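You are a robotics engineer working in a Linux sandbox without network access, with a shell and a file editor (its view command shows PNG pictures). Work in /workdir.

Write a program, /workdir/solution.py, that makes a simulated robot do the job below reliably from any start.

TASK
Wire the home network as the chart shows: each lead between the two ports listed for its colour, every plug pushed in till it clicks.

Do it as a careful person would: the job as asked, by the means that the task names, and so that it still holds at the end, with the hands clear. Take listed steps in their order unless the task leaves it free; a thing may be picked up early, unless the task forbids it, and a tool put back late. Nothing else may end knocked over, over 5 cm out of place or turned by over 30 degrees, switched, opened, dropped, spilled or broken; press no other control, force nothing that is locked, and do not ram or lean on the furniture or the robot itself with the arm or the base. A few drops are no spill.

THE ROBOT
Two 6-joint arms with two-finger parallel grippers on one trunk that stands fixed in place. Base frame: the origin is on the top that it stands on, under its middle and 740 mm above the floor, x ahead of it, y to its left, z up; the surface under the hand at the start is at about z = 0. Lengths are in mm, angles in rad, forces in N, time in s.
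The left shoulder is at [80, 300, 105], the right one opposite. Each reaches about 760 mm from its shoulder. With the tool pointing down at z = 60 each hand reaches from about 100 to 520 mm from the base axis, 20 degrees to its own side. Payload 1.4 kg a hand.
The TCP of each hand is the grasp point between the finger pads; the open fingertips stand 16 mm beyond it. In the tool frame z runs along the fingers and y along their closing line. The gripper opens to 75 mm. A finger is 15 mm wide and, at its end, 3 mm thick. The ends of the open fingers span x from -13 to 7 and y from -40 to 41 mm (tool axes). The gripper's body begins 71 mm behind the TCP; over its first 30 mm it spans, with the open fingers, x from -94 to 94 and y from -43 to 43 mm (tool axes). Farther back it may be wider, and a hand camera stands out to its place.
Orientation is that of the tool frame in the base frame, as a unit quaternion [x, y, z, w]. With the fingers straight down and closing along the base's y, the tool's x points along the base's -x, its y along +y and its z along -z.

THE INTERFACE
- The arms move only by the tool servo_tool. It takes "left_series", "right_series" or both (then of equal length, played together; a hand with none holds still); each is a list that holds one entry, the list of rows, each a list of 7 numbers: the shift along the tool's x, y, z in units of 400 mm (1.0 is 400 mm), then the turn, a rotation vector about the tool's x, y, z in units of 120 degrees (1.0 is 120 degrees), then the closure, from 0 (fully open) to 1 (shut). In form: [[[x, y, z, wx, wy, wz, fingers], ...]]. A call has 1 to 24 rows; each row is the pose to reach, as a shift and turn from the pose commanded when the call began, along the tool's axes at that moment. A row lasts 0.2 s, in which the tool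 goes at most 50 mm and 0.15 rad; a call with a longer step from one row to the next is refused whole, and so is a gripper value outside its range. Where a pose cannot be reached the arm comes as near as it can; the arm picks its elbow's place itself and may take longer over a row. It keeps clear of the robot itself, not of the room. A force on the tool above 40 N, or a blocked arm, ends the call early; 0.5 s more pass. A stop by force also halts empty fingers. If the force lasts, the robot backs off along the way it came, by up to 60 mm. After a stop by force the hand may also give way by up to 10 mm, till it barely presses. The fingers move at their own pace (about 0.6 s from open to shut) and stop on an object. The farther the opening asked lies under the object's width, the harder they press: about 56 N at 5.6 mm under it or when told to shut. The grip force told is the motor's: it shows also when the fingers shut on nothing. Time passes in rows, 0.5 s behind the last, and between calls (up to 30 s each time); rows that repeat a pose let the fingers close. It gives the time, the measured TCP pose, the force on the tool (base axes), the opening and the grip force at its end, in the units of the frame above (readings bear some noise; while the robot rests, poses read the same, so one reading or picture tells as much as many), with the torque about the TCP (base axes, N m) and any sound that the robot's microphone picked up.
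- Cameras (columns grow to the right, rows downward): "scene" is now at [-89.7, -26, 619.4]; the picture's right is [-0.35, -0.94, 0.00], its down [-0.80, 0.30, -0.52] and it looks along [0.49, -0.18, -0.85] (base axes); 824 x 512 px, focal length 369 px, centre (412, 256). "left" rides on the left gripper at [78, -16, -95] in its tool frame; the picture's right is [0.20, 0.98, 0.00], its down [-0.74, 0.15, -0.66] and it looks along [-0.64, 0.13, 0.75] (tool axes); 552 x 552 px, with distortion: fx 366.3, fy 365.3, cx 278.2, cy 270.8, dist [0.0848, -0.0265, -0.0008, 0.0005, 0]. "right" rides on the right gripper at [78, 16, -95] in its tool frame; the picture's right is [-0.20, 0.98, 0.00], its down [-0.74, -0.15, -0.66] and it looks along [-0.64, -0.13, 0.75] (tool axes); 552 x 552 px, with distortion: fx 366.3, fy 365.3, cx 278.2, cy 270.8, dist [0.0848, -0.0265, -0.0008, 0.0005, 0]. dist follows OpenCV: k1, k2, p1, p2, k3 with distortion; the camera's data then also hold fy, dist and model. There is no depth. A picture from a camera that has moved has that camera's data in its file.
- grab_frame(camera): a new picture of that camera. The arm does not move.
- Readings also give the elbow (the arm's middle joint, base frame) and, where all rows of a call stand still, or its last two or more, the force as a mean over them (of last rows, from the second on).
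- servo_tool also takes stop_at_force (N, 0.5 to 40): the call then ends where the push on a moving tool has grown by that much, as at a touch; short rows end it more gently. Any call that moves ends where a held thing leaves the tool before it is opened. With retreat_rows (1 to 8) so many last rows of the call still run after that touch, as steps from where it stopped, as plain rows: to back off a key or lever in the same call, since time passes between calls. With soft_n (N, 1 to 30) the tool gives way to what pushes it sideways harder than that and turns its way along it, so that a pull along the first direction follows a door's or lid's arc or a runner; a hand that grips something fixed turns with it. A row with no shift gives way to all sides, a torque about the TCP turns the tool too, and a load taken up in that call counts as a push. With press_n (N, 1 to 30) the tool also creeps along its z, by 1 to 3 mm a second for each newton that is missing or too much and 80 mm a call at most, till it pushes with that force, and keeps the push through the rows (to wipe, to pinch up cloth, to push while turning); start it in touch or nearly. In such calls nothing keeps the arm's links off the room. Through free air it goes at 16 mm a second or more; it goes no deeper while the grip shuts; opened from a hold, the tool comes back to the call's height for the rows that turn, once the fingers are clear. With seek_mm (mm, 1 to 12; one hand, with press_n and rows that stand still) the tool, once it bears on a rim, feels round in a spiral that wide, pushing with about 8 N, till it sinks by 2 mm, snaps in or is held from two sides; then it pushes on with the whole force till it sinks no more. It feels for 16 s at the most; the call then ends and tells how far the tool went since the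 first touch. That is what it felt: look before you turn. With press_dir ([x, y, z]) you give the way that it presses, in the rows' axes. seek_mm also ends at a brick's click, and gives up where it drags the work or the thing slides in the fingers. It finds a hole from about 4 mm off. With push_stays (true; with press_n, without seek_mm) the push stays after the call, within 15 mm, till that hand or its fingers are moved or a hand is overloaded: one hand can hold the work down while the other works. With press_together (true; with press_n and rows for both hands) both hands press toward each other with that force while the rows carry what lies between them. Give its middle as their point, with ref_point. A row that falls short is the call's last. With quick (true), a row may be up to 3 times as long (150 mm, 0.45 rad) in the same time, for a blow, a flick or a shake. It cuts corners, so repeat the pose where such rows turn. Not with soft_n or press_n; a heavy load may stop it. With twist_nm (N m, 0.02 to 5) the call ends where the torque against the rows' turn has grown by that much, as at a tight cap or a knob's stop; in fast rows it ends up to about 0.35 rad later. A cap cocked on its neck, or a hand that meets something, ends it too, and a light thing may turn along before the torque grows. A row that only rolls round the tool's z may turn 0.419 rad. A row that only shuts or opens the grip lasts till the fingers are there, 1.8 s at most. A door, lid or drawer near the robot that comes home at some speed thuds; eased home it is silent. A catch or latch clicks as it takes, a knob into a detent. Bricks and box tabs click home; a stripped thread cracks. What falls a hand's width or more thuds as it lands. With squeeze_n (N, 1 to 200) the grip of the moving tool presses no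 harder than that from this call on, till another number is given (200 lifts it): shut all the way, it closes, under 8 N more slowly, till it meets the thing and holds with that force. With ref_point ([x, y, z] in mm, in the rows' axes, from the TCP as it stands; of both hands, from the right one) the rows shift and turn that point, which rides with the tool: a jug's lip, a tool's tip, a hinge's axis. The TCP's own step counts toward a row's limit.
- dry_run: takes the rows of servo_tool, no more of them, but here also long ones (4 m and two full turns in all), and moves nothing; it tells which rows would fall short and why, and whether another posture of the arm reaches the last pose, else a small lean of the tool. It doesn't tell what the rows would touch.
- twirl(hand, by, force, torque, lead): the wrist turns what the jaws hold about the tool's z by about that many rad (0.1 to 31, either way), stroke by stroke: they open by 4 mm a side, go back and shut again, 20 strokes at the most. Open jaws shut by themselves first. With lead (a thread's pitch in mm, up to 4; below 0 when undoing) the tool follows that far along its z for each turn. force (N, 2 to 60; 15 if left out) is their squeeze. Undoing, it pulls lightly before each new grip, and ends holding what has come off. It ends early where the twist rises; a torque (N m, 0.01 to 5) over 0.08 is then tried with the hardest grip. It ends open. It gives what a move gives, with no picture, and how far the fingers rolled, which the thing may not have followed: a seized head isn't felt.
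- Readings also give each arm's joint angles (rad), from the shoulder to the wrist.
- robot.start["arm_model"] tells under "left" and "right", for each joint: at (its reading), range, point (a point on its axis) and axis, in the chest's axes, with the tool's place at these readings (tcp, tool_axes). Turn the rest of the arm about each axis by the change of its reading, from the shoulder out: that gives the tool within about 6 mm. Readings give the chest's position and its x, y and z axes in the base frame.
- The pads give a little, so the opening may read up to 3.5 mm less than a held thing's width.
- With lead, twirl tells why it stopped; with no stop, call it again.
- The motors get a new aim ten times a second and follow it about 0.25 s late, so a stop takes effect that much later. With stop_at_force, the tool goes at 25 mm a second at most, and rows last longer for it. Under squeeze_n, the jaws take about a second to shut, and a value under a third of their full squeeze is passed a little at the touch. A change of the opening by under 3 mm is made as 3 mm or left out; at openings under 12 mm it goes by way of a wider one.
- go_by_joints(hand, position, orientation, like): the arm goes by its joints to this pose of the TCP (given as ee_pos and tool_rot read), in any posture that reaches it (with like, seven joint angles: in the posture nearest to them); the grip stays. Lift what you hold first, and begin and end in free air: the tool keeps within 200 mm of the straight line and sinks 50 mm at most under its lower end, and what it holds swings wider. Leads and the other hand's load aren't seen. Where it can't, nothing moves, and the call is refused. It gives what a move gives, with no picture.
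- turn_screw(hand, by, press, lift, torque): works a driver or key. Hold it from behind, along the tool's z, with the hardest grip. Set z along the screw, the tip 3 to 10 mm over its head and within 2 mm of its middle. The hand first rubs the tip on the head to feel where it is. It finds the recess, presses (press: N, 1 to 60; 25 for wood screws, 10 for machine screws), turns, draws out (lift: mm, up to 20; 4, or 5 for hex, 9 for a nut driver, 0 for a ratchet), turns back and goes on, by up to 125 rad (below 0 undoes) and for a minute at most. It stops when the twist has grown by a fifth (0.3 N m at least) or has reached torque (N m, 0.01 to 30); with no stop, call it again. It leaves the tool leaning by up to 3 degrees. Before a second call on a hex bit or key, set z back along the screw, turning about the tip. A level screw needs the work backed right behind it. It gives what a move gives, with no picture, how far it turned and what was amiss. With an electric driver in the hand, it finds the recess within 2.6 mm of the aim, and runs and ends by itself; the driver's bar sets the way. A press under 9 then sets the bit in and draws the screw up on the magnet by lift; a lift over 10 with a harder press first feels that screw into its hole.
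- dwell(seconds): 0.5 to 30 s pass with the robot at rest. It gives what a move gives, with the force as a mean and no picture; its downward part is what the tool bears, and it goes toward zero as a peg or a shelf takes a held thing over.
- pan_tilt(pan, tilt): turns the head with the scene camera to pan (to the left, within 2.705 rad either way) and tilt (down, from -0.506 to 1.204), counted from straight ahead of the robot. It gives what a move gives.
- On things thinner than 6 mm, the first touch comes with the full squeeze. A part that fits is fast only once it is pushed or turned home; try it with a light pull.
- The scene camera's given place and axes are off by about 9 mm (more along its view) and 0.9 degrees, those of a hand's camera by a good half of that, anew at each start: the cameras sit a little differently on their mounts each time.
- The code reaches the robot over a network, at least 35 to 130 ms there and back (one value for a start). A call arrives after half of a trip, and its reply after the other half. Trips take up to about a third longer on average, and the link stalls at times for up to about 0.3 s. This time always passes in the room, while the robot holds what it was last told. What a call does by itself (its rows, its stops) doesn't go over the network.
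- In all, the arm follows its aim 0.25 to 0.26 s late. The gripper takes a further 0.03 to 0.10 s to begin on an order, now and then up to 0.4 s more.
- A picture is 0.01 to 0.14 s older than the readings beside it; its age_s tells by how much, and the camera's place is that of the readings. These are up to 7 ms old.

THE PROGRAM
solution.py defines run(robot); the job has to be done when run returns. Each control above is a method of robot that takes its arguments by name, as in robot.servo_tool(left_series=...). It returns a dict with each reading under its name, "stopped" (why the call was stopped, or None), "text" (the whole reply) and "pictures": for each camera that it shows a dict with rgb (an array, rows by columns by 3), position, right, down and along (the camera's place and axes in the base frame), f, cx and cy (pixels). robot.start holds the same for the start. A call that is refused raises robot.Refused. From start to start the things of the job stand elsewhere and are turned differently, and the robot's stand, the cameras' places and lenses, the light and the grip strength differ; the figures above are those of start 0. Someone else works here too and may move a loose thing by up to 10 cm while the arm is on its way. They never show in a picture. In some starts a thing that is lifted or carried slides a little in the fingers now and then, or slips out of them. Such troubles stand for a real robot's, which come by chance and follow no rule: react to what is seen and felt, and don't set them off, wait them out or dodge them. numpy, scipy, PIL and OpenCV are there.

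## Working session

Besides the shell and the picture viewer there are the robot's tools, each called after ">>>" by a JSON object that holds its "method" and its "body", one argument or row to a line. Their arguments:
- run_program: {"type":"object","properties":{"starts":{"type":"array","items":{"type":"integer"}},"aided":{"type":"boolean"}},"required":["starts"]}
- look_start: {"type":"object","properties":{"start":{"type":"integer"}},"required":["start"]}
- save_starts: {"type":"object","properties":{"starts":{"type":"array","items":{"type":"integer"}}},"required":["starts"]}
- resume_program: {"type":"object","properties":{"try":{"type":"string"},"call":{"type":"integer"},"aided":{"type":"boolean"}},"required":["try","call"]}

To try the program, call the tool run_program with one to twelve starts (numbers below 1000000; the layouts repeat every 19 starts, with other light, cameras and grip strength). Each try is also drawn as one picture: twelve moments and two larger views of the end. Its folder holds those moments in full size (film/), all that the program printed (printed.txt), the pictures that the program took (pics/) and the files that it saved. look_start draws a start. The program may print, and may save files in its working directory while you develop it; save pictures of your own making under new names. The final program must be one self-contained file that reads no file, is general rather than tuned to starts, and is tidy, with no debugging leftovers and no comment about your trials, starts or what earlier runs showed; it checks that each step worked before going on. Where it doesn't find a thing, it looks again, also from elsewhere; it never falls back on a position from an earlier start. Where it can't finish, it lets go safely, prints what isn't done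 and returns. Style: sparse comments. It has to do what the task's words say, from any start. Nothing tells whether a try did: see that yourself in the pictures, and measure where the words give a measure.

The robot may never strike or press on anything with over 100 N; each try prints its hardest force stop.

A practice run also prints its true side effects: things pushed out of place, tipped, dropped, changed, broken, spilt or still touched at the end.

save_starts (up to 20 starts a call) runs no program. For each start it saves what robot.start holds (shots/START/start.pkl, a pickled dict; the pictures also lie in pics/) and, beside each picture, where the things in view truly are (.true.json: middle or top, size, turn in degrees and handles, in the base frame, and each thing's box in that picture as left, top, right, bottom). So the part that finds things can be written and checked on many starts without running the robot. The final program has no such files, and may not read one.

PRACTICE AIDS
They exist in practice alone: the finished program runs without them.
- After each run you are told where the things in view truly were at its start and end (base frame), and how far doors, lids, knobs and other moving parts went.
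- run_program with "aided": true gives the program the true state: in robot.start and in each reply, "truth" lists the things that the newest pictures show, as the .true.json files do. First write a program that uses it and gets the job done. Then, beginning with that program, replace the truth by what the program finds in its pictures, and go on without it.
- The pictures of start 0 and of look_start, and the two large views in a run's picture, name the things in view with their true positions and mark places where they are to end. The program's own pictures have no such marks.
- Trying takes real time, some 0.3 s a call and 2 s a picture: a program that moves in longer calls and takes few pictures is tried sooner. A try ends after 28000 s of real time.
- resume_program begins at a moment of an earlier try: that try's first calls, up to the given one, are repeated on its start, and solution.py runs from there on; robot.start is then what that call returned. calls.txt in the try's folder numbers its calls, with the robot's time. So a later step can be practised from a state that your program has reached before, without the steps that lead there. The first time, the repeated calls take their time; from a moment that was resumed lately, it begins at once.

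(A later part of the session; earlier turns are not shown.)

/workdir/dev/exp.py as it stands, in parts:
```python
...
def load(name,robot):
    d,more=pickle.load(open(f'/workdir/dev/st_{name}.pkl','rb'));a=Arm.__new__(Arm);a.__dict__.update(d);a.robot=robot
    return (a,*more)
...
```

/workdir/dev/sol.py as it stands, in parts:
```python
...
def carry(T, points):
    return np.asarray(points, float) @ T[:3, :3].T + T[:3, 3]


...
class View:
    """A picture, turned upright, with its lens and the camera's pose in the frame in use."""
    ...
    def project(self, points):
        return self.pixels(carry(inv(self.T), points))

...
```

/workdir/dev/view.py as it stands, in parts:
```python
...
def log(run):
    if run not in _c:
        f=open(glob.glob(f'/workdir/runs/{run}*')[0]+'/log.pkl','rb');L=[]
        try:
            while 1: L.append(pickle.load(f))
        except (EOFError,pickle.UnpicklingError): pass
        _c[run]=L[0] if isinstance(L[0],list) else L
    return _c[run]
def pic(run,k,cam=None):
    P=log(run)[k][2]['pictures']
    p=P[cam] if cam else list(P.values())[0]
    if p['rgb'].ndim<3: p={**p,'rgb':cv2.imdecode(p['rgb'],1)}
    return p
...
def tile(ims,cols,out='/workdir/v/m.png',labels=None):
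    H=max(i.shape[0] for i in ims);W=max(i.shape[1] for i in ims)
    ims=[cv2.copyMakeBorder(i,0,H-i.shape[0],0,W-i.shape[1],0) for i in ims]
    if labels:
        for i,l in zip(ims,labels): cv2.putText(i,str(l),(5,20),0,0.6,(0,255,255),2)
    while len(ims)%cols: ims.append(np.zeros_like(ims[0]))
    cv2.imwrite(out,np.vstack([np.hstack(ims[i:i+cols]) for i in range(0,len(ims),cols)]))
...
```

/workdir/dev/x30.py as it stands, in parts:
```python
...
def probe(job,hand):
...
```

```bash
cd /workdir && cat src/h_task.py; cat dev/har.py; cat dev/trace_.py; cat dev/build.sh; cat solution.py
```

```text
# ---------------------------------------------------------------- the job

LEFT, RIGHT = 0, 1
# The leads in their order, each with the end that goes first and how many of its ends are in after that step.
STEPS = [("purple", LEFT, 2), ("pink", LEFT, 2), ("teal", LEFT, 1), ("black", RIGHT, 2), ("teal", LEFT, 2),
         ("blue", RIGHT, 2), ("orange", RIGHT, 2), ("yellow", RIGHT, 2), ("red", LEFT, 2), ("green", RIGHT, 2)]
FIRST_LOOKS = {
    "left": [(-110, 250, 90, 0, 10), (-150, 140, 110, -10, 0), (-120, 30, 90, 5, 20), (-60, 180, 70, 12, 28)],
    "right": [(-110, -260, 90, 0, 10), (-150, -130, 110, 10, 0), (-150, -400, 110, -5, 0), (-60, -330, 70, -12, 28)],
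}
TABLE = (-330, 0, -520, 380)
CARRY = 85.0
SURE = 0.5


def cord_length(colour):
    return 270.0 if colour in ("red", "yellow", "black") else 350.0


def leg_length(colour):
    """From a nose to the bend in the middle of the lead."""
    return cord_length(colour) / 2 + 25


def off_bow(colour, points):
    """How far these points lie outside the bow that the lead makes once it is plugged in."""
    left, right = (PORTS[port] for port in CHART[colour])
    half = (left - right) / 2
    depth = 37 + cord_length(colour) / 2 - 0.42 * half - 0.0012 * half ** 2
    radius = min(half, depth - 45)
    past = np.stack([-points[..., 0] - depth, np.abs(points[..., 1] - (left + right) / 2) - half], -1) + radius
    return np.linalg.norm(np.maximum(past, 0), axis=-1) + np.minimum(past.max(-1), 0) - radius


class Sighting:
    def __init__(self, score, plug, fresh=False):
        self.score, self.plug, self.fresh = score, plug, fresh
        self.middle = middle_of(plug)


class Job:
    def __init__(self, robot):
        self.robot, self.plugged, self.loose = robot, {}, {colour: [] for colour in CHART}
        self.staged = set()
        robot.pan_tilt(pan=0.0, tilt=0.95)
        view = View(robot.grab_frame(camera="scene")["pictures"]["scene"])
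        guesses = [turn(a * DEG) @ shift(-x, -60) @ view.told for a in (-4, -2, 0, 2, 4) for x in range(370, 551, 20)]
        self.head = find_row(view, guesses, (160, 15), 12)[0]
        rough = self.head @ inv(view.told)
        self.base = shift(rough[0, 3] + rough[2, 3], rough[1, 3]) @ turn(angles(rough)[0])
        self.hands = [Hand(robot, side, self.base, self.plugged) for side in ("left", "right")]
        for hand in self.hands:
            for view in hand.calibrate(FIRST_LOOKS[hand.side]):
                self.note_plugs(view)
            hand.withdraw()

    def open_ports(self, colour):
        return [port for port in CHART[colour] if port not in self.plugged]

    def bows(self):
        return [colour for colour in CHART if not self.open_ports(colour)]

    def likely(self, colour):
        return [seen for seen in self.loose[colour] if seen.score > 0.22][:len(self.open_ports(colour))]

    def use(self, hand):
        for other in self.hands:
            if other is not hand:
                other.withdraw()
        return hand

    def hands_for(self, y):
        return self.hands if y > self.base[1, 3] else self.hands[::-1]

    def note_plugs(self, view):
        """Brings the places of the loose plugs up to date."""
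        x, y, _ = view.T[:3, 3]
        area = (max(x + 15, TABLE[0]), x + 270, max(y - 170, TABLE[2]), min(y + 170, TABLE[3])) if view.on_hand else TABLE
        for colour in CHART:
            if not self.open_ports(colour) or colour == "black" and not view.on_hand:
                continue
            found = [Sighting(score, plug, view.on_hand) for score, plug in find_plugs(view, colour, area)]
            for old in self.loose[colour]:
                spots = carry(old.plug, [(0, 0, 0), (-20, -8, 0), (-20, 8, 0), (-45, 0, 0)])
                same = [new for new in found if np.linalg.norm(new.middle - old.middle) < 12]
                if view.shows(view.project(spots)).all() and not same:
                    old.score *= 0.6 if not view.on_hand else 0.3 if np.hypot(*spots[0, :2] - (x, y)) < 240 else 0.9
                if not same or old.score > same[0].score and (old.fresh or not view.on_hand):
                    found = [new for new in found if new not in same] + [old]
            self.loose[colour] = sorted((seen for seen in found if seen.score > 0.12), key=lambda seen: -seen.score)[:4]

    def overview(self):
        for hand in self.hands:
            hand.withdraw()
        self.scene = View(self.robot.grab_frame(camera="scene")["pictures"]["scene"])
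        self.scene.T = self.head
        balance(self.scene)
        for port, colour in self.plugged.items():
            hide_plug(self.scene, colour, seat(port, shape_of(colour).nose[0]))
        self.note_plugs(self.scene)

    def look_at(self, x, y, z=90):
        hand = self.use(self.hands_for(y)[0])
        hand.opening = 70
        hand.travel(hand.within_reach(x - 35, y, z), pace=40, rest=3)
        view = hand.look()
        self.note_plugs(view)
        return view

    def places_to_look(self, colour):
        def unsure():
            return [seen.middle[:2] for seen in self.loose[colour] if not (seen.fresh and seen.score > SURE)][:2]

        middles = [seen.middle[:2] for seen in self.likely(colour)]
        if middles:
            yield np.mean(middles, 0)
        yield from unsure()
        self.overview()
        yield from [(x - 20, y, 110) for x, y in unsure()]
        near = np.mean(middles, 0)[1] if middles else PORTS[self.open_ports(colour)[0]]
        for place in sorted([(x, y, 130) for x in (-90, -220) for y in range(-440, 321, 150)],
                            key=lambda place: abs(place[1] - near))[:4]:
            yield place
        yield from unsure()

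    def locate(self, colour):
        """The loose plugs of a lead, freshly seen, from left to right."""
        count = len(self.open_ports(colour))
        for seen in self.loose[colour]:
            seen.score, seen.fresh = min(seen.score, 0.45), False
        for place in self.places_to_look(colour):
            try:
                self.look_at(*place)
            except Mishap:
                continue
            if sum(seen.fresh and seen.score > SURE for seen in self.loose[colour]) >= count:
                break
        plugs = [seen.plug for seen in self.likely(colour) if seen.fresh]
        if not plugs:
            raise Mishap("no plug in sight")
        across = np.mean([T[:3, 1] for T in plugs], 0) + (0, 0.5, 0)
        return sorted(plugs, key=lambda T: -middle_of(T) @ across)

    def expect(self, colour, *plugs):
        """Notes where the loose plugs of a lead should now be."""
        self.loose[colour] = [Sighting(0.45, plug) for plug in plugs if plug is not None]

    def spots(self, colour, wanted, ahead, beside):
        """Places to lay a plug, the best first: near the wanted one, and clear of other leads and their bows."""
        x, y = np.meshgrid(np.arange(-340, 30, 2.0), np.arange(-560, 421, 2.0), indexing="ij")
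        grid = np.dstack([x, y, 0 * x + 3])
        taken = np.float32(clutter(self.scene, grid, [c for c in HUES if c != colour]) | (x > -6))
        for other in CHART:
            if other != colour:
                for seen in self.likely(other):
                    taken += 2 * (np.linalg.norm(grid - seen.middle, axis=-1) < 16)
                if other in ahead or other in self.bows():
                    taken += 5 * (off_bow(other, grid) < 14)
        around = np.moveaxis(np.mgrid[-80:81:2, -80:81:2, 0:1][..., 0], 0, -1) @ turn(heading(wanted))[:3, :3]
        footprint = (np.abs(around[..., 0] + 22) < 25) & (np.abs(around[..., 1] - beside / 2) < 16 + abs(beside) / 2)
        cost = cv2.filter2D(taken, -1, np.float32(footprint)) * 2 + np.hypot(0.5 * (x - wanted[0, 3]), y - wanted[1, 3])
        for port in set(CHART[colour]) & set(self.plugged):
            cost += 20 * np.maximum(np.hypot(x - 12, y - PORTS[port]) - (cord_length(colour) - 50), 0)
        cost[(x < -270) | (x > -20) | (y < -490) | (y > 340) | (x % 4 != 0) | (y % 8 != 0)] = np.inf
        return [lying(colour, x.flat[k], y.flat[k], heading(wanted)) for k in np.argsort(cost, axis=None)[:900]]

    def move_plug(self, colour, plug, mate, wanted, ahead=(), port=None, beside=0.0):
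        """Lays a plug somewhere else. With beside, its mate is to follow and lie so far to its left."""
        self.overview()
        ways = [(hand, hold) for hold in FIRM + LIGHT for hand in self.hands_for(plug[1, 3])
                if hand.reaches(grasp_pose(colour, plug, hold))]
        takers = [hand for hand in self.hands if port is None or hand.reaches(grasp_pose(colour, seat(port, 13)))]
        for target in self.spots(colour, wanted, ahead, beside) if ways else []:
            if not any(hand.reaches(grasp_pose(colour, target, along=-8)) for hand in takers):
                continue
            for hand, hold in ways:
                if hand.reaches(grasp_pose(colour, target, (hold[0], np.pi * (hold[1] == np.pi)))):
                    self.use(hand).pick(colour, plug, hold, anywhere=True)
                    self.expect(colour, target, target @ shift(0, beside) if beside else mate)
                    route = [raised(plug, CARRY)]
                    if beside:
                        route += [raised(shift(*plug[:3, 3]), CARRY + 20)] + [shift(-d, 0, 60) @ target for d in (20, 35)]
                    hand.bring(*route, shift(0, 0, 55) @ target)
                    hand.lay(target)
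                    return
        raise Mishap("no place to lay the plug")

    def in_the_way(self, colour, other):
        return [seen.plug for seen in self.likely(colour) if off_bow(other, seen.middle) < 14]

    def clear(self, step):
        """Moves the plugs of later leads out from where this lead will lie."""
        colour = STEPS[step][0]
        tries = dict.fromkeys(CHART, 0)
        self.overview()
        while True:
            waiting = [other for other in CHART if other != colour and tries[other] < 4 and self.in_the_way(other, colour)]
            if not waiting:
                return
            other = min(waiting, key=tries.get)
            tries[other] += 1
            later = [name for name, _, ends in STEPS[step:] if ends == 2] + [other]
            try:
                plugs = self.locate(other)
                blocking = [T for T in plugs if any(T is block for block in self.in_the_way(other, colour))]
                if blocking:
                    # The plug on the side that the noses point to moves away from its mate.
                    plug = blocking[(tries[other] + (heading(blocking[0]) > 0)) % len(blocking)]
                    self.park(other, plug, next((T for T in plugs if T is not plug), None), later[:later.index(other)])
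                    self.locate(other)
            except Mishap:
                self.free_hands()

    def park(self, colour, plug, mate, ahead):
        if mate is None:
            return self.move_plug(colour, plug, mate, plug, ahead)
        side = np.sign(middle_of(mate)[1] - middle_of(plug)[1])
        if any(off_bow(other, middle_of(mate)) < 14 for other in ahead):
            return self.move_plug(colour, plug, mate, shift(*plug[:3, 3]), ahead, beside=40 * side)
        self.move_plug(colour, plug, mate, shift(*mate[:3, 3]) @ shift(0, -44 * side), ahead)

    def free_hands(self):
        for hand in self.hands:
            if hand.held is not None:
                here = hand.tool() @ hand.held
                target = lying(hand.colour, min(here[0, 3], -60), here[1, 3], heading(here))
                self.loose[hand.colour].append(Sighting(0.45, target))
                hand.lay(target)

    def landing(self, colour, port, mate):
        """Where the mate comes to lie as the other plug goes to this port, and whether that is safe."""
        side, leg = 1 - 2 * (port == CHART[colour][LEFT]), leg_length(colour)
        bend = np.array([13 - leg, PORTS[port] + 20 * side, mate[2, 3]])
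        way = middle_of(mate) - bend
        far = np.linalg.norm(way) + 22
        plug = shift(*bend) @ turn(np.arctan2(way[1], way[0])) @ shift(np.clip(far, leg, leg + 60))
        gap = min((off_bow(other, middle_of(plug)) for other in self.bows()), default=np.inf)
        return plug, gap > 10 + 2 * max(leg - 30 - far, 0) and side * way[1] > 40

    def plug_end(self, colour, first, failures):
        """Plugs in one end of a lead, or lays a plug where that can be done."""
        plugs, ports = self.locate(colour), self.open_ports(colour)
        end = (first + failures // 4) % len(ports)
        plug, port = plugs[min(end, len(plugs) - 1)], ports[end]
        mate = next((T for T in plugs if T is not plug), None)
        side = 1 if port == CHART[colour][LEFT] else -1
        landing = None
        if mate is not None:
            landing, safe = self.landing(colour, port, mate)
            if not safe and colour not in self.staged:
                spot = np.array([min(mate[0, 3], -165) - 35, PORTS[port] - side * (leg_length(colour) + 45)])
                way = spot - carry(mate, (-leg_length(colour), 0, 0))[:2]
                self.move_plug(colour, mate, plug, lying(colour, *spot, np.arctan2(way[1], way[0])))
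                self.staged.add(colour)
                return
        ways = [(hand, hold) for hold in FIRM for hand in self.hands_for((plug[1, 3] + 2 * PORTS[port]) / 3)
                if hand.reaches(grasp_pose(colour, plug, hold)) and hand.reaches(grasp_pose(colour, seat(port, 15)))]
        if ways and failures % 4 != 2:
            hand, hold = ways[0]
            try:
                self.use(hand).pick(colour, plug, hold)
                self.expect(colour, landing)
                route = [raised(plug, CARRY)]
                if mate is not None and abs(mate[1, 3] - plug[1, 3]) < 100:
                    route.append(shift(min(plug[0, 3], -30), plug[1, 3] + np.clip(PORTS[port] - plug[1, 3], -120, 120), CARRY))
                hand.bring(*route, shift(-30, PORTS[port], 72))
                return hand.plug_in(port)
            except Cramped:
                pass
        if len(ports) == 1:
            wanted = lying(colour, -45, PORTS[port] + 15 * side, 35 * DEG * side)
        else:
            wanted = lying(colour, plug[0, 3], plug[1, 3] + 25 * side)
        self.move_plug(colour, plug, mate, wanted, port=port)

    def wire(self, colour, first, ends):
        failures = 0
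        for _ in range(10):
            if 2 - len(self.open_ports(colour)) >= ends:
                return
            try:
                self.plug_end(colour, first, failures)
                failures += failures % 4 == 2
            except Mishap:
                failures += 1
                self.free_hands()

    def run(self):
        for step, (colour, first, ends) in enumerate(STEPS):
            if ends == 2:
                self.clear(step)
            self.wire(colour, first, ends)
        for hand in self.hands:
            hand.withdraw()


def run(robot):
    Job(robot).run()
"""dev harness: logs calls of the skills."""
import sys,functools,pickle
sys.path.insert(0,'/workdir/dev')
import sol
from sol import *
from trace_ import Proxy,Handover
R=[None];OUT=[None];depth=[0]
def f6(T): return np.r_[T[:3,3],angles(T)/DEG]
def short(a):
    if isinstance(a,np.ndarray):
        if a.shape==(4,4): return '<'+' '.join('%.1f'%v for v in f6(a)[:3])+' | '+' '.join('%.0f'%v for v in f6(a)[3:])+'>'
        if a.dtype==bool: return f'{a.sum()}/{len(a)}'
        if a.size<10: return '['+' '.join('%.2f'%v for v in a.ravel())+']'
        return '.'
    if isinstance(a,(list,tuple)): return '('+','.join(short(x) for x in a[:6])+')'
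    if isinstance(a,dict): return '{'+','.join(f'{short(k)}:{short(v)}' for k,v in a.items())+'}'
    if isinstance(a,Arm): return a.side[0].upper()
    if isinstance(a,(float,np.floating)): return '%.2f'%a
    if isinstance(a,(str,int,bool,np.bool_,np.integer)) or a is None: return str(a)
    return '.'
_t=[0]
def CLOCK(t):
    _t[0]=(t or {}).get('clock',_t[0]);return _t[0]
def say(*a):
    r=R[0];t=getattr(r,'last',None) if 'last' in r.__dict__ else None
    print('%4d %4.0f'%(r.n-1,CLOCK(t)),' '*depth[0],*a,file=OUT[0],flush=True)
def watch(owner,name,enter=True,after=None,args=True):
    f=getattr(owner,name)
    @functools.wraps(f)
    def g(*a,**k):
        s=name+(' '+' '.join(short(x) for x in a if short(x)!='.') if args else '')
        if enter: say(s)
        depth[0]+=1
        try: r=f(*a,**k)
        except Mishap as e:
            depth[0]-=1;say(name,'MISHAP',e);raise
        depth[0]-=1
        x=after(r,*a,**k) if after else ''
        if x is not None and (not enter or r is not None or x): say((name if enter else s),'->',short(r),x)
        return r
    setattr(owner,name,g)
def fit_note(r,view,colour,*a,**k):
    R[0].put(('plug',getattr(view,'k',0),dict(T=view.T,P=r[0],colour=colour)));return ''
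def after_play(r,plans,**o):
    for a in plans:
        t=a.reply['text']
        if not r: return 'STOP '+str(a.reply['stopped'])[:150]
        if 'short' in t: return 'SHORT '+t[max(0,t.find('short')-80):][:200].replace('\n',' ')
        if a.reply.get('heard') and a.reply['heard']!='snap': return 'heard '+str(a.reply['heard'])
def after_look(v,arm,learn=True):
    R[0].put(('note',v.k,dict(T=v.T,mount=arm.mount,width=arm.width,side=arm.side,placed=v.placed,held=arm.held,tool=arm.tool())))
    return None if v.placed else 'NOT PLACED'
def after_picture(v,arm): v.k=R[0].n-1
def start(robot,**k):
    R[0]=robot=Proxy(robot,**k);OUT[0]=open('trace.txt','w')
    watch(sol,'play',False,after_play,False);watch(sol,'fit_plug',False,fit_note,False);watch(sol,'finger_places',False,None,False)
    watch(Arm,'look',False,after_look);watch(Arm,'picture',False,after_picture);watch(Arm,'regain')
    watch(Arm,'grip',False,lambda r,a,*x,**k:'w %.1f'%a.width if x[0]==0 else None)
    held=lambda r,a,*x,**k:'held '+short(turn(0,-TILT)@DOWN@shift(-5,0,-16)@a.held) if a.held is not None else ''
    watch(Hand,'pick');watch(Hand,'refit',False,held)
    for n in('lay','plug_in','regrip'): watch(Hand,n)
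    watch(Hand,'rock',False,lambda r,a,*x,**k:str(np.round((a.aim-a.q)[3]*1000))+' '+a.heard)
    watch(Hand,'offset',False)
    for n in('locate','move_plug','clear','plug_end'): watch(Job,n)
    def seen(r,job): robot.put(('note','scene',dict(T=job.head,k=robot.n-1,base=job.base)));return 'k=%d'%(robot.n-2)
    watch(Job,'overview',False,seen);watch(Job,'landing',False)
    for n in EXTRA: watch(*n)
    return robot
EXTRA=[]
def main(robot,**k):
    robot=start(robot,**k);job=None
    try:
        job=Job(robot);job.run();job.overview()
    finally:
        if job: print('plugged',len(job.plugged),'mishaps',sum('MISHAP' in l and (' plug_end' in l or ' move_plug' in l) for l in open('trace.txt')),'no click',sum('plug_in MISHAP no click' in l for l in open('trace.txt')))
import pickle,time,sys,glob,numpy as np
np.set_printoptions(precision=2,suppress=True,linewidth=220)
class Handover(BaseException): pass
def entries(run):
    f=open(glob.glob(f'/workdir/runs/{run}*')[0]+'/log.pkl','rb')
    try:
        while 1: yield pickle.load(f)
    except (EOFError,pickle.UnpicklingError): return
def unpack(r):
    import cv2
    if r.get('pictures'): r={**r,'pictures':{c:{**p,'rgb':cv2.imdecode(p['rgb'],1) if p['rgb'].ndim<3 else p['rgb']} for c,p in r['pictures'].items()}}
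    return r
class Proxy:
    """replay=(run,n): the first n calls are answered from that run's log; stop=True raises Handover after them."""
    def __init__(s,robot,replay=None,stop=False,out='log.pkl'):
        s._r=robot; s.Refused=robot.Refused if robot else ZeroDivisionError; s.calls=0; s.n=0; s.upto=0; s.stop=stop; s.off=0
        if replay:
            s.src=entries(replay[0]); s.start=next(s.src)[2]; s.upto=replay[1]
        else: s.start=robot.start
        s.f=open(out,'wb'); s.put(('start',None,s.start))
    def put(s,e):
        pickle.dump(e,s.f); s.f.flush(); s.n+=1
    def __getattr__(s,name):
        def call(**kw):
            if s.calls<s.upto:
                e=next(s.src)
                while e[0] in('plug','note'): e=next(s.src)
                if e[0]!=name: raise SystemExit(f'REPLAY DIVERGED at call {s.calls+1}: {e[0]} vs {name}')
                if e[1]!=kw and not s.off: s.off=1; print('REPLAY ARGS DIFFER at call',s.calls+1)
                s.calls+=1; s.put(e)
                if 'refused' in e[2]: raise s.Refused(e[2]['refused'])
                s.last=unpack(e[2]); return s.last
            if s.stop:
                s.stop=False; print('HANDOVER'); raise Handover()
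            s.calls+=1
            try: r=getattr(s._r,name)(**kw)
            except s.Refused as x: s.put((name,kw,{'refused':str(x)})); raise
            s.last=r
            rr={k:v for k,v in r.items() if k not in('truth',)}
            if rr.get('pictures'):
                import cv2
                rr['pictures']={c:{**p,'rgb':cv2.imencode('.png',p['rgb'],[cv2.IMWRITE_PNG_COMPRESSION,1])[1]} for c,p in r['pictures'].items()}
            s.put((name,kw,rr))
            return r
        return call
cd /workdir; cat src/*.py > dev/sol.py
import sys
sys.path.insert(0,'/workdir/dev')
import x31
def run(robot): x31.main(robot)
```

```bash
cd /workdir && cat dev/x31.py; python3 - <<'E'
import pickle
L=pickle.load(open('runs/031_start3/probe.pkl','rb'))
print(len(L))
for e in L[:6]: print(e)
E
```

```text
import os,har
from har import *
from x30 import probe
def scene(job,tag,colour):
    r=job.robot.grab_frame(camera='scene');say('SCENE',tag,[(t.get('centre'),t.get('yaw'),t.get('foot_top_z')) for t in r.get('truth',[]) if t.get('name')==colour+' plug'])
def page(job,colour,s,way):
    plugs=job.locate(colour);plug=plugs[0 if s<0 else -1]
    hand=job.use(job.hands_for(plug[1,3]+60)[0]);hand.pick(colour,plug,FIRM[0],anywhere=True)
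    x,y=min(plug[0,3],-60),plug[1,3]
    radial=np.arctan2(y-hand.foot[1],x-20-hand.foot[0])
    for h in np.linspace(heading(plug),radial,6):
        flat=shift(x,y)@turn(h)
        poses=[flat@shift(0,s*dy,z)@turn(0,0,-s*roll*DEG) for dy,z,roll in way]
        if all(hand.reaches(hand.holding(p)) for p in poses): break
    else: raise Mishap('no flip pose')
    say('heading',h/DEG)
    for p in poses:
        hand.go(hand.holding(p),pace=18);scene(job,short(p),colour)
    hand.held=None;hand.grip(40,4);scene(job,'open',colour)
    hand.go(hand.tool()@shift(0,0,-30),shift(0,0,25)@hand.tool()@shift(0,0,-30),pace=15)
    hand.go(hand.within_reach(x-40,y+s*20,110))
    job.expect(colour,flat@shift(0,s*40,6),flat@shift(0,0,6))
WAYS={'a':[(0,80,0),(5,115,75),(30,55,78)],'b':[(10,70,10),(45,90,70),(85,55,78)]}
def main(robot):
    robot=start(robot);job=Job(robot);job.overview();n=int(os.getcwd().split('start')[-1])
    if n==3: pickle.dump(probe(job,job.hands[0]),open('probe.pkl','wb'))
    colour='red' if n%19==13 else 'orange'
    way=WAYS['a' if n<19 else 'b'];s=1 if n%19!=13 else -1
    for k in range(4):
        scene(job,'before',colour)
        try: page(job,colour,s,way)
        except Mishap as e: say('MISHAP',e);job.free_hands()
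        s=-s
        job.overview()
    scene(job,'end',colour)
    job.locate(colour)
63
('left', 14, 8, -90, "left hand would fall short: row 22, 23, 24 (row 22: the arm would meet the robot's body; short by 9.0 mm and 0.0 rad; no clear posture reaches the last pose from here; it does with the tool turned by [0.0, 0.524, -0.07] rad about the base axes)")
('left', 14, 8, -60, "left hand would fall short: row 23, 24 (row 23: the arm would meet the robot's body; short by 11.0 mm and 0.0 rad; no clear posture reaches the last pose from here; it does with the tool turned by [-0.262, 0.454, -0.07] rad about the base axes)")
('left', 14, 8, -30, "left hand would fall short: row 18, 19, 20, 21, 22, 23, 24 (row 18: the arm would meet the robot's body; short by 7.0 mm and 0.0 rad; no clear posture reaches the last pose from here; it does with the tool turned by [-0.454, 0.262, -0.07] rad about the base axes)")
('left', 14, 8, 0, "left hand would fall short: row 16, 17, 18, 19, 20, 21, 22, 23, 24 (row 16: the arm would meet the robot's body; short by 4.0 mm and 0.0 rad; no clear posture reaches the last pose from here)")
('left', 14, 8, 30, "left hand would fall short: row 23, 24 (row 23: the arm would meet the robot's body; short by 7.0 mm and 0.0 rad; no clear posture reaches the last pose from here; it does with the tool turned by [-0.14, 0.227, 0.0] rad about the base axes)")
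('left', 14, 8, 60, "left hand would fall short: row 22, 23, 24 (row 22: the arm would meet the robot's body; short by 4.0 mm and 0.0 rad; no clear posture reaches the last pose from here; it does with the tool turned by [-0.454, 0.262, 0.0] rad about the base axes)")
```

```bash
cd /workdir && cat dev/x30.py | head -40; python3 - <<'E'
import pickle,re
L=pickle.load(open('runs/031_start3/probe.pkl','rb'))
for s,z,t,h,text in L:
    m=re.search(r'row (\d+): ([^;]*);',text)
    print(s,z,t,h,(330-10*(int(m.group(1))-1),m.group(2)) if m else text[:80])
E
```

```text
import os,har
from har import *
def probe(job,hand):
    out=[]
    for z in(14,45,100):
      for tilt in(8,30,45):
        for rel in(-90,-60,-30,0,30,60,90):
            foot=hand.chain.points[0];rs=np.arange(330,95,-10.)
            here=inv(hand.chain.forward(hand.aim)[0])
            rows=[[*map(float,untwist(here@hand_pose((foot[0]+r,foot[1],z),rel*DEG,tilt*DEG))/([400]*3+[120*DEG]*3)),0.7] for r in rs]
            try: t=job.robot.dry_run(**{hand.side+'_series':[rows]})['text']
            except job.robot.Refused as e: t='REF '+str(e)
            out.append((hand.side,z,tilt,rel,t))
    return out
def scene(job,tag):
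    r=job.robot.grab_frame(camera='scene');say('SCENE',tag,[(t.get('centre'),t.get('yaw'),t.get('foot_top_z')) for t in r.get('truth',[]) if t.get('name')=='orange plug'])
def page(job,colour,end,s):
    plugs=job.locate(colour);plug=plugs[min(end,len(plugs)-1)]
    hand=job.use(job.hands_for(plug[1,3]+60)[0]);hand.pick(colour,plug,LIGHT[0],anywhere=True)
    flat=shift(*plug[:2,3])@turn(heading(plug))
    at=lambda y,z,roll:flat@shift(-10,s*y,z)@turn(0,0,-s*roll*DEG)
    for y,z,roll in[(0,70,20),(30,110,60),(50,110,90),(80,70,80),(85,30,62)]:
        say('pose',y,z,roll,hand.reaches(hand.holding(at(y,z,roll))))
        hand.go(hand.holding(at(y,z,roll)),pace=15);scene(job,(y,z,roll));hand.picture()
    hand.held=None;hand.grip(50,4);scene(job,'open');hand.picture()
    hand.go(hand.tool()@shift(0,0,-30),shift(0,0,40)@hand.tool()@shift(0,0,-30),pace=15)
    hand.go(hand_pose((plug[0,3]-40,plug[1,3]+s*60,110),0,14*DEG))
    job.expect(colour,flat@shift(0,s*85,6),flat@shift(0,s*40,6))
def main(robot):
    robot=start(robot);job=Job(robot);job.overview();n=int(os.getcwd().split('start')[-1]) if 'start' in os.getcwd() else -1
    print(os.getcwd())
    s=1 if int(robot.start['pictures']['scene']['rgb'].sum())==SUM3 else -1
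    print('s',s)
    if s==1: pickle.dump(probe(job,job.hands[0]),open('probe.pkl','wb'))
    for k in range(2):
        try: page(job,'orange',0 if s<0 else 1,s)
        except Mishap as e: say('MISHAP',e);job.free_hands()
        s=-s
        job.overview();scene(job,'after')
    job.locate('orange')
left 14 8 -90 (120, "the arm would meet the robot's body")
left 14 8 -60 (110, "the arm would meet the robot's body")
left 14 8 -30 (160, "the arm would meet the robot's body")
left 14 8 0 (180, "the arm would meet the robot's body")
left 14 8 30 (110, "the arm would meet the robot's body")
left 14 8 60 (120, "the arm would meet the robot's body")
left 14 8 90 (120, "the arm would meet the robot's body")
left 14 30 -90 (120, "the arm would meet the robot's body")
left 14 30 -60 (120, "the arm would meet the robot's body")
left 14 30 -30 (170, "the arm would meet the robot's body")
left 14 30 0 (190, "the arm would meet the robot's body")
left 14 30 30 (150, "the arm would meet the robot's body")
left 14 30 60 (120, "the arm would meet the robot's body")
left 14 30 90 (120, "the arm would meet the robot's body")
left 14 45 -90 (210, 'joint 6 at its end (1 is at the shoulder)')
left 14 45 -60 (120, "the arm would meet the robot's body")
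left 14 45 -30 (170, "the arm would meet the robot's body")
left 14 45 0 (180, "the arm would meet the robot's body")
left 14 45 30 (160, "the arm would meet the robot's body")
left 14 45 60 (120, "the arm would meet the robot's body")
left 14 45 90 (210, 'joint 6 at its end (1 is at the shoulder)')
left 45 8 -90 (120, "the arm would meet the robot's body")
left 45 8 -60 (120, "the arm would meet the robot's body")
left 45 8 -30 (150, "the arm would meet the robot's body")
left 45 8 0 (160, "the arm would meet the robot's body")
left 45 8 30 every row is in reach
left 45 8 60 (120, "the arm would meet the robot's body")
left 45 8 90 (130, "the arm would meet the robot's body")
left 45 30 -90 (120, "the arm would meet the robot's body")
left 45 30 -60 (130, "the arm would meet the robot's body")
left 45 30 -30 (180, "the arm would meet the robot's body")
left 45 30 0 (200, "the arm would meet the robot's body")
left 45 30 30 (110, "the arm would meet the robot's body")
left 45 30 60 (130, "the arm would meet the robot's body")
left 45 30 90 (120, "the arm would meet the robot's body")
left 45 45 -90 (210, 'joint 6 at its end (1 is at the shoulder)')
left 45 45 -60 (130, "the arm would meet the robot's body")
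left 45 45 -30 (170, "the arm would meet the robot's body")
left 45 45 0 (200, "the arm would meet the robot's body")
left 45 45 30 (160, "the arm would meet the robot's body")
left 45 45 60 (140, "the arm would meet the robot's body")
left 45 45 90 (210, 'joint 6 at its end (1 is at the shoulder)')
left 100 8 -90 (110, "the arm would meet the robot's body")
left 100 8 -60 (100, "the arm would meet the robot's body")
left 100 8 -30 every row is in reach
left 100 8 0 (110, "the arm would meet the robot's body")
left 100 8 30 every row is in reach
left 100 8 60 (100, "the arm would meet the robot's body")
left 100 8 90 (110, "the arm would meet the robot's body")
left 100 30 -90 (110, 'joint 4 at its end (1 is at the shoulder)')
left 100 30 -60 (110, "the arm would meet the robot's body")
left 100 30 -30 (140, "the arm would meet the robot's body")
left 100 30 0 (180, "the arm would meet the robot's body")
left 100 30 30 every row is in reach
left 100 30 60 (110, "the arm would meet the robot's body")
left 100 30 90 (120, 'joint 4 at its end (1 is at the shoulder)')
left 100 45 -90 (210, 'joint 6 at its end (1 is at the shoulder)')
left 100 45 -60 (120, 'joint 4 at its end (1 is at the shoulder)')
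left 100 45 -30 (180, "the arm would meet the robot's body")
left 100 45 0 (210, "the arm would meet the robot's body")
left 100 45 30 (100, "the arm would meet the robot's body")
left 100 45 60 (120, 'joint 4 at its end (1 is at the shoulder)')
left 100 45 90 (210, 'joint 6 at its end (1 is at the shoulder)')
```

```bash
cd /workdir && grep -h "refit" runs/029_start0/trace.txt | awk '{$2="";print}' | cut -c1-110 | head -50; grep -h "grip.* w " runs/029_start*/trace.txt | awk '{print $NF}' | sort -n | uniq -c | tr '\n' ';'; cat dev/cu.py
```

```text
218  refit R -> 0.67 held <33.9 -0.3 3.7 | 0 -1 -0>
290  refit R -> 0.77 held <35.0 -0.4 3.9 | -0 -1 -0>
296  refit R -> 0.68 held <35.0 -0.3 4.1 | 0 -2 -0>
351  refit R -> 0.94 held <32.6 -0.4 2.8 | 0 -0 0>
357  refit R -> 0.97 held <32.5 -0.3 3.0 | 1 -1 0>
408  refit R -> 0.90 held <37.9 -0.7 3.6 | -0 -1 0>
414  refit R -> 0.79 held <37.9 -0.6 3.7 | -0 -1 0>
458  refit R -> 0.83 held <33.6 -0.5 4.6 | -0 -1 0>
464  refit R -> 0.83 held <33.5 -0.6 4.7 | -0 -1 -0>
504  refit R -> 0.81 held <28.8 -0.2 3.5 | 0 0 0>
510  refit R -> 0.91 held <28.6 -0.3 3.6 | 0 0 0>
557  refit R -> 0.69 held <26.7 -0.3 3.6 | 0 2 0>
610  refit R -> 0.71 held <31.1 -0.5 1.2 | 0 -1 0>
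616  refit R -> 0.71 held <31.1 -0.5 1.1 | 0 -0 0>
650  refit R -> 0.62 held <29.6 -0.5 0.8 | -0 -0 -0>
656  refit R -> 0.56 held <29.6 -0.6 0.8 | -0 -0 0>
704  refit R -> 0.80 held <32.4 -0.2 3.6 | 1 -1 0>
710  refit R -> 0.67 held <32.3 -0.2 3.5 | 1 -1 0>
772  refit R -> 0.79 held <35.0 -0.5 2.9 | -0 1 0>
778  refit R -> 0.86 held <35.1 -0.5 3.0 | -0 1 0>
831  refit R -> 0.93 held <36.2 -0.4 4.9 | -0 1 0>
837  refit R -> 0.72 held <36.3 -0.2 5.0 | -0 1 0>
884  refit R -> 0.86 held <34.8 -0.2 3.2 | 0 -1 0>
890  refit R -> 0.86 held <34.7 -0.3 3.4 | 1 -1 0>
932  refit L -> 0.93 held <35.3 0.3 3.1 | -0 0 -0>
938  refit L -> 1.00 held <35.3 0.3 3.1 | -0 0 -0>
982  refit L -> 0.92 held <36.1 0.7 3.3 | 0 0 -0>
1042  refit L -> 0.92 held <39.0 0.8 3.1 | -0 -1 -0>
1093  refit L -> 0.96 held <37.0 0.7 3.9 | 1 -1 0>
1099  refit L -> 1.00 held <37.3 0.5 3.8 | 0 0 -0>
1140  refit L -> 0.67 held <34.6 0.5 5.0 | -1 -1 0>
1146  refit L -> 0.96 held <34.5 0.6 5.1 | -1 -1 0>
1210  refit L -> 0.85 held <34.9 0.5 3.8 | -0 -0 -0>
1216  refit L -> 0.96 held <35.1 0.4 3.8 | -0 -0 -0>
1250  refit L -> 0.92 held <36.3 -0.0 3.2 | -1 1 -0>
1256  refit L -> 0.85 held <36.4 0.1 3.2 | -0 1 -0>
1349  refit R -> 0.86 held <39.1 -0.3 4.7 | -0 -3 0>
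1355  refit R -> 0.71 held <39.1 -0.3 4.7 | -0 -3 0>
1391  refit R -> 0.90 held <32.9 -0.2 3.1 | 0 -0 -0>
1397  refit R -> 0.87 held <32.7 -0.1 3.4 | 1 -0 0>
      4 0.0;      2 1.4;      2 2.3;      2 2.5;      1 2.9;      1 3.0;      2 3.1;      1 11.2;      4 12.7;     20 12.9;      4 13.0;      8 13.1;      4 13.2;      5 13.3;      3 14.6;      1 14.8;      3 15.0;# close-ups about the fitted plug: python3 cu.py cols size half RUN:k ...
from view import *
from sol import *
import sys
def cu(run,k,half,size):
    L=log(run)
    while L[k][0]!='grab_frame':k-=1
    v=View(pic(run,k));im=img(run,k);p=[e[2] for e in L if e[0]=='plug' and e[1]==k][-1];v.T=p['T']
    c=v.project(carry(p['P'],[(-20,0,0)]))[0];x,y=np.clip(np.round(c-half).astype(int),0,552-2*half)
    return cv2.resize(im[y:y+2*half,x:x+2*half],(size,size),interpolation=cv2.INTER_CUBIC)
if __name__=='__main__':
    cols,size,half=map(int,sys.argv[1:4]);A=[a.split(':') for a in sys.argv[4:]]
    tile([cu(r,int(k),half,size) for r,k in A],cols,labels=[r[9:]+':'+k for r,k in A])
```

```bash
cd /workdir/dev && cat view.py | head -40; grep -n -E "SCENE before|pick|refit|grip" ../runs/031_start3/trace.txt | cut -c1-200 | head -30;  grep -n -E "SCENE before|pick|refit|grip" ../runs/031_start13/trace.txt | cut -c1-200 | head -30
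```

```text
import cv2,numpy as np,sys,glob,pickle
import os
_c={}
def log(run):
    if run not in _c:
        f=open(glob.glob(f'/workdir/runs/{run}*')[0]+'/log.pkl','rb');L=[]
        try:
            while 1: L.append(pickle.load(f))
        except (EOFError,pickle.UnpicklingError): pass
        _c[run]=L[0] if isinstance(L[0],list) else L
    return _c[run]
def pic(run,k,cam=None):
    P=log(run)[k][2]['pictures']
    p=P[cam] if cam else list(P.values())[0]
    if p['rgb'].ndim<3: p={**p,'rgb':cv2.imdecode(p['rgb'],1)}
    return p
def img(run,k,cam=None):
    im=pic(run,k,cam)['rgb'][:,:,::-1]
    return np.ascontiguousarray(im[::-1,::-1] if im.shape[0]==552 else im)
def crop(im,x,y,w,h,s):
    return cv2.resize(im[y:y+h,x:x+w],None,fx=s,fy=s,interpolation=cv2.INTER_CUBIC)
def tile(ims,cols,out='/workdir/v/m.png',labels=None):
    H=max(i.shape[0] for i in ims);W=max(i.shape[1] for i in ims)
    ims=[cv2.copyMakeBorder(i,0,H-i.shape[0],0,W-i.shape[1],0) for i in ims]
    if labels:
        for i,l in zip(ims,labels): cv2.putText(i,str(l),(5,20),0,0.6,(0,255,255),2)
    while len(ims)%cols: ims.append(np.zeros_like(ims[0]))
    cv2.imwrite(out,np.vstack([np.hstack(ims[i:i+cols]) for i in range(0,len(ims),cols)]))
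if __name__=='__main__':
    run=sys.argv[1];cols=int(sys.argv[2]);sc=float(sys.argv[3]);ks=[]
    for a in sys.argv[4:]:
        if '-' in a: lo,hi=map(int,a.split('-')); ks+=[k for k in range(lo,min(hi+1,len(log(run)))) if log(run)[k][2].get('pictures')]
        else: ks.append(int(a))
    ims=[img(run,k) for k in ks]
    ims=[cv2.resize(i,None,fx=sc*552/i.shape[1],fy=sc*552/i.shape[1],interpolation=cv2.INTER_AREA) for i in ims]
    tile(ims,cols,labels=ks)
160: 244    0  SCENE before [([447.0, 154.0, 7.0], 102.0, [-1.0, 16.0]), ([443.0, 126.0, 6.0], 73.0, [0.0, 12.0])]
190: 274    0  pick L orange <-23.7 75.4 5.8 | -17 -2 1> (0.52,0.00)
193: 281   57   grip L 0 5 -> True w 3.5
200: 296   58  SCENE before [([431.0, 143.0, 6.0], 93.0, [0.0, 12.0]), ([433.0, 188.0, 8.0], 92.0, [-2.0, 18.0])]
228: 324   58  pick L orange <-30.1 146.2 1.0 | 1 6 -2> (0.52,0.00)
232: 333   88   grip L 0 5 -> True w 13.1
234: 336   88   refit L -> 0.81 held <30.4 -0.1 6.0 | -1 1 0>
241: 351   90  SCENE before [([408.0, 136.0, 8.0], 159.0, [-1.0, 17.0]), ([422.0, 174.0, 10.0], -5.0, [-1.0, 22.0])]
271: 381   90  pick L orange <-55.8 82.9 5.9 | -22 -2 10> (0.52,0.00)
275: 390  122   grip L 0 5 -> True w 11.2
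278: 394  122   refit L -> 0.50 held <20.7 0.6 6.0 | -0 -2 -0>
288: 409  138  SCENE before [([413.0, 151.0, 6.0], 64.0, [0.0, 12.0]), ([429.0, 184.0, 6.0], 57.0, [0.0, 12.0])]
323: 444  138  pick L orange <-40.7 127.2 5.4 | -35 -3 1> (0.52,0.00)
327: 454  159   grip L 0 5 -> True w 13.1
329: 457  159   refit L -> 0.92 held <22.5 0.1 4.5 | -1 -1 0>
157: 178    0  SCENE before [([392.0, 219.0, 9.0], 177.0, [-1.0, 19.0]), ([378.0, 180.0, 7.0], -152.0, [0.0, 14.0])]
180: 201    0  pick L red <-19.4 177.6 3.2 | 1 2 2> (0.52,0.00)
184: 211   47   grip L 0 5 -> True w 11.1
186: 214   47   refit L -> 0.69 held <34.6 0.1 3.3 | -2 1 -0>
193: 229   48  SCENE before [([334.0, 170.0, 6.0], 73.0, [0.0, 13.0]), ([343.0, 193.0, 6.0], 64.0, [0.0, 12.0])]
229: 265   48  pick L red <-82.6 120.0 6.7 | -17 -3 0> (0.52,0.00)
232: 271   79   grip L 0 5 -> True w 2.5
233: 273   83  pick MISHAP the grip missed
234: 273   83  MISHAP the grip missed
236: 277   83  SCENE before [([335.0, 171.0, 6.0], 73.0, [0.0, 13.0]), ([343.0, 193.0, 6.0], 64.0, [0.0, 12.0])]
271: 312   83  pick L red <-75.7 138.7 5.6 | -26 -2 0> (0.52,0.00)
274: 318   99   grip L 0 5 -> True w 2.7
281: 333  100  SCENE before [([335.0, 172.0, 7.0], -136.0, [0.0, 14.0]), ([314.0, 138.0, 11.0], -89.0, [-2.0, 24.0])]
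310: 362  100  pick L red <-100.4 79.3 1.1 | -38 2 13> (0.52,0.00)
313: 369  135   grip L 0 5 -> True w 11.1
314: 371  139  pick MISHAP the grip missed
315: 371  139  MISHAP the grip missed
```

```bash
cd /workdir/dev && cat > rect.py <<'E'
# rectified plug tops: python3 rect.py cols z RUN:k ...
from view import *
from sol import *
import sys
def get(run,k):
    L=log(run)
    while L[k][0]!='grab_frame':k-=1
    v=View(pic(run,k));p=[e[2] for e in L if e[0]=='plug' and e[1]==k][-1];v.T=p['T']
    return v,p['P'],p['colour'],k
def rect(run,k,z,s=9):
    v,P,c,k=get(run,k)
    x,y=np.meshgrid(np.arange(8,-42,-1/s),np.arange(14,-14,-1/s),indexing='ij')
    im=cv2.remap(v.rgb,v.project(carry(P,np.dstack([x,y,0*x+z]))).astype(np.float32),None,cv2.INTER_CUBIC)
    im=np.clip(im,0,255).astype(np.uint8)[:,:,::-1].copy()
    for xx in (0,-13,-25,-36.6): im[int((8-xx)*s),:12]=(0,0,255)
    for yy in (-7,0,7): im[-12:,int((14-yy)*s)]=(0,0,255)
    return im
if __name__=='__main__':
    cols,z=int(sys.argv[1]),float(sys.argv[2]);A=[a.split(':') for a in sys.argv[3:]]
    tile([rect(r,int(k),z) for r,k in A],cols,labels=[r[9:]+':'+k for r,k in A])
E
python3 rect.py 7 6 031_start3:328 031_start3:332 031_start3:336 031_start3:448 031_start3:453 031_start3:457 031_start13:269 029_start0:218 029_start0:290 029_start0:296 029_start0:932 029_start0:1093 029_start0:1140 029_start0:1210
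```

```text
(no output)
```

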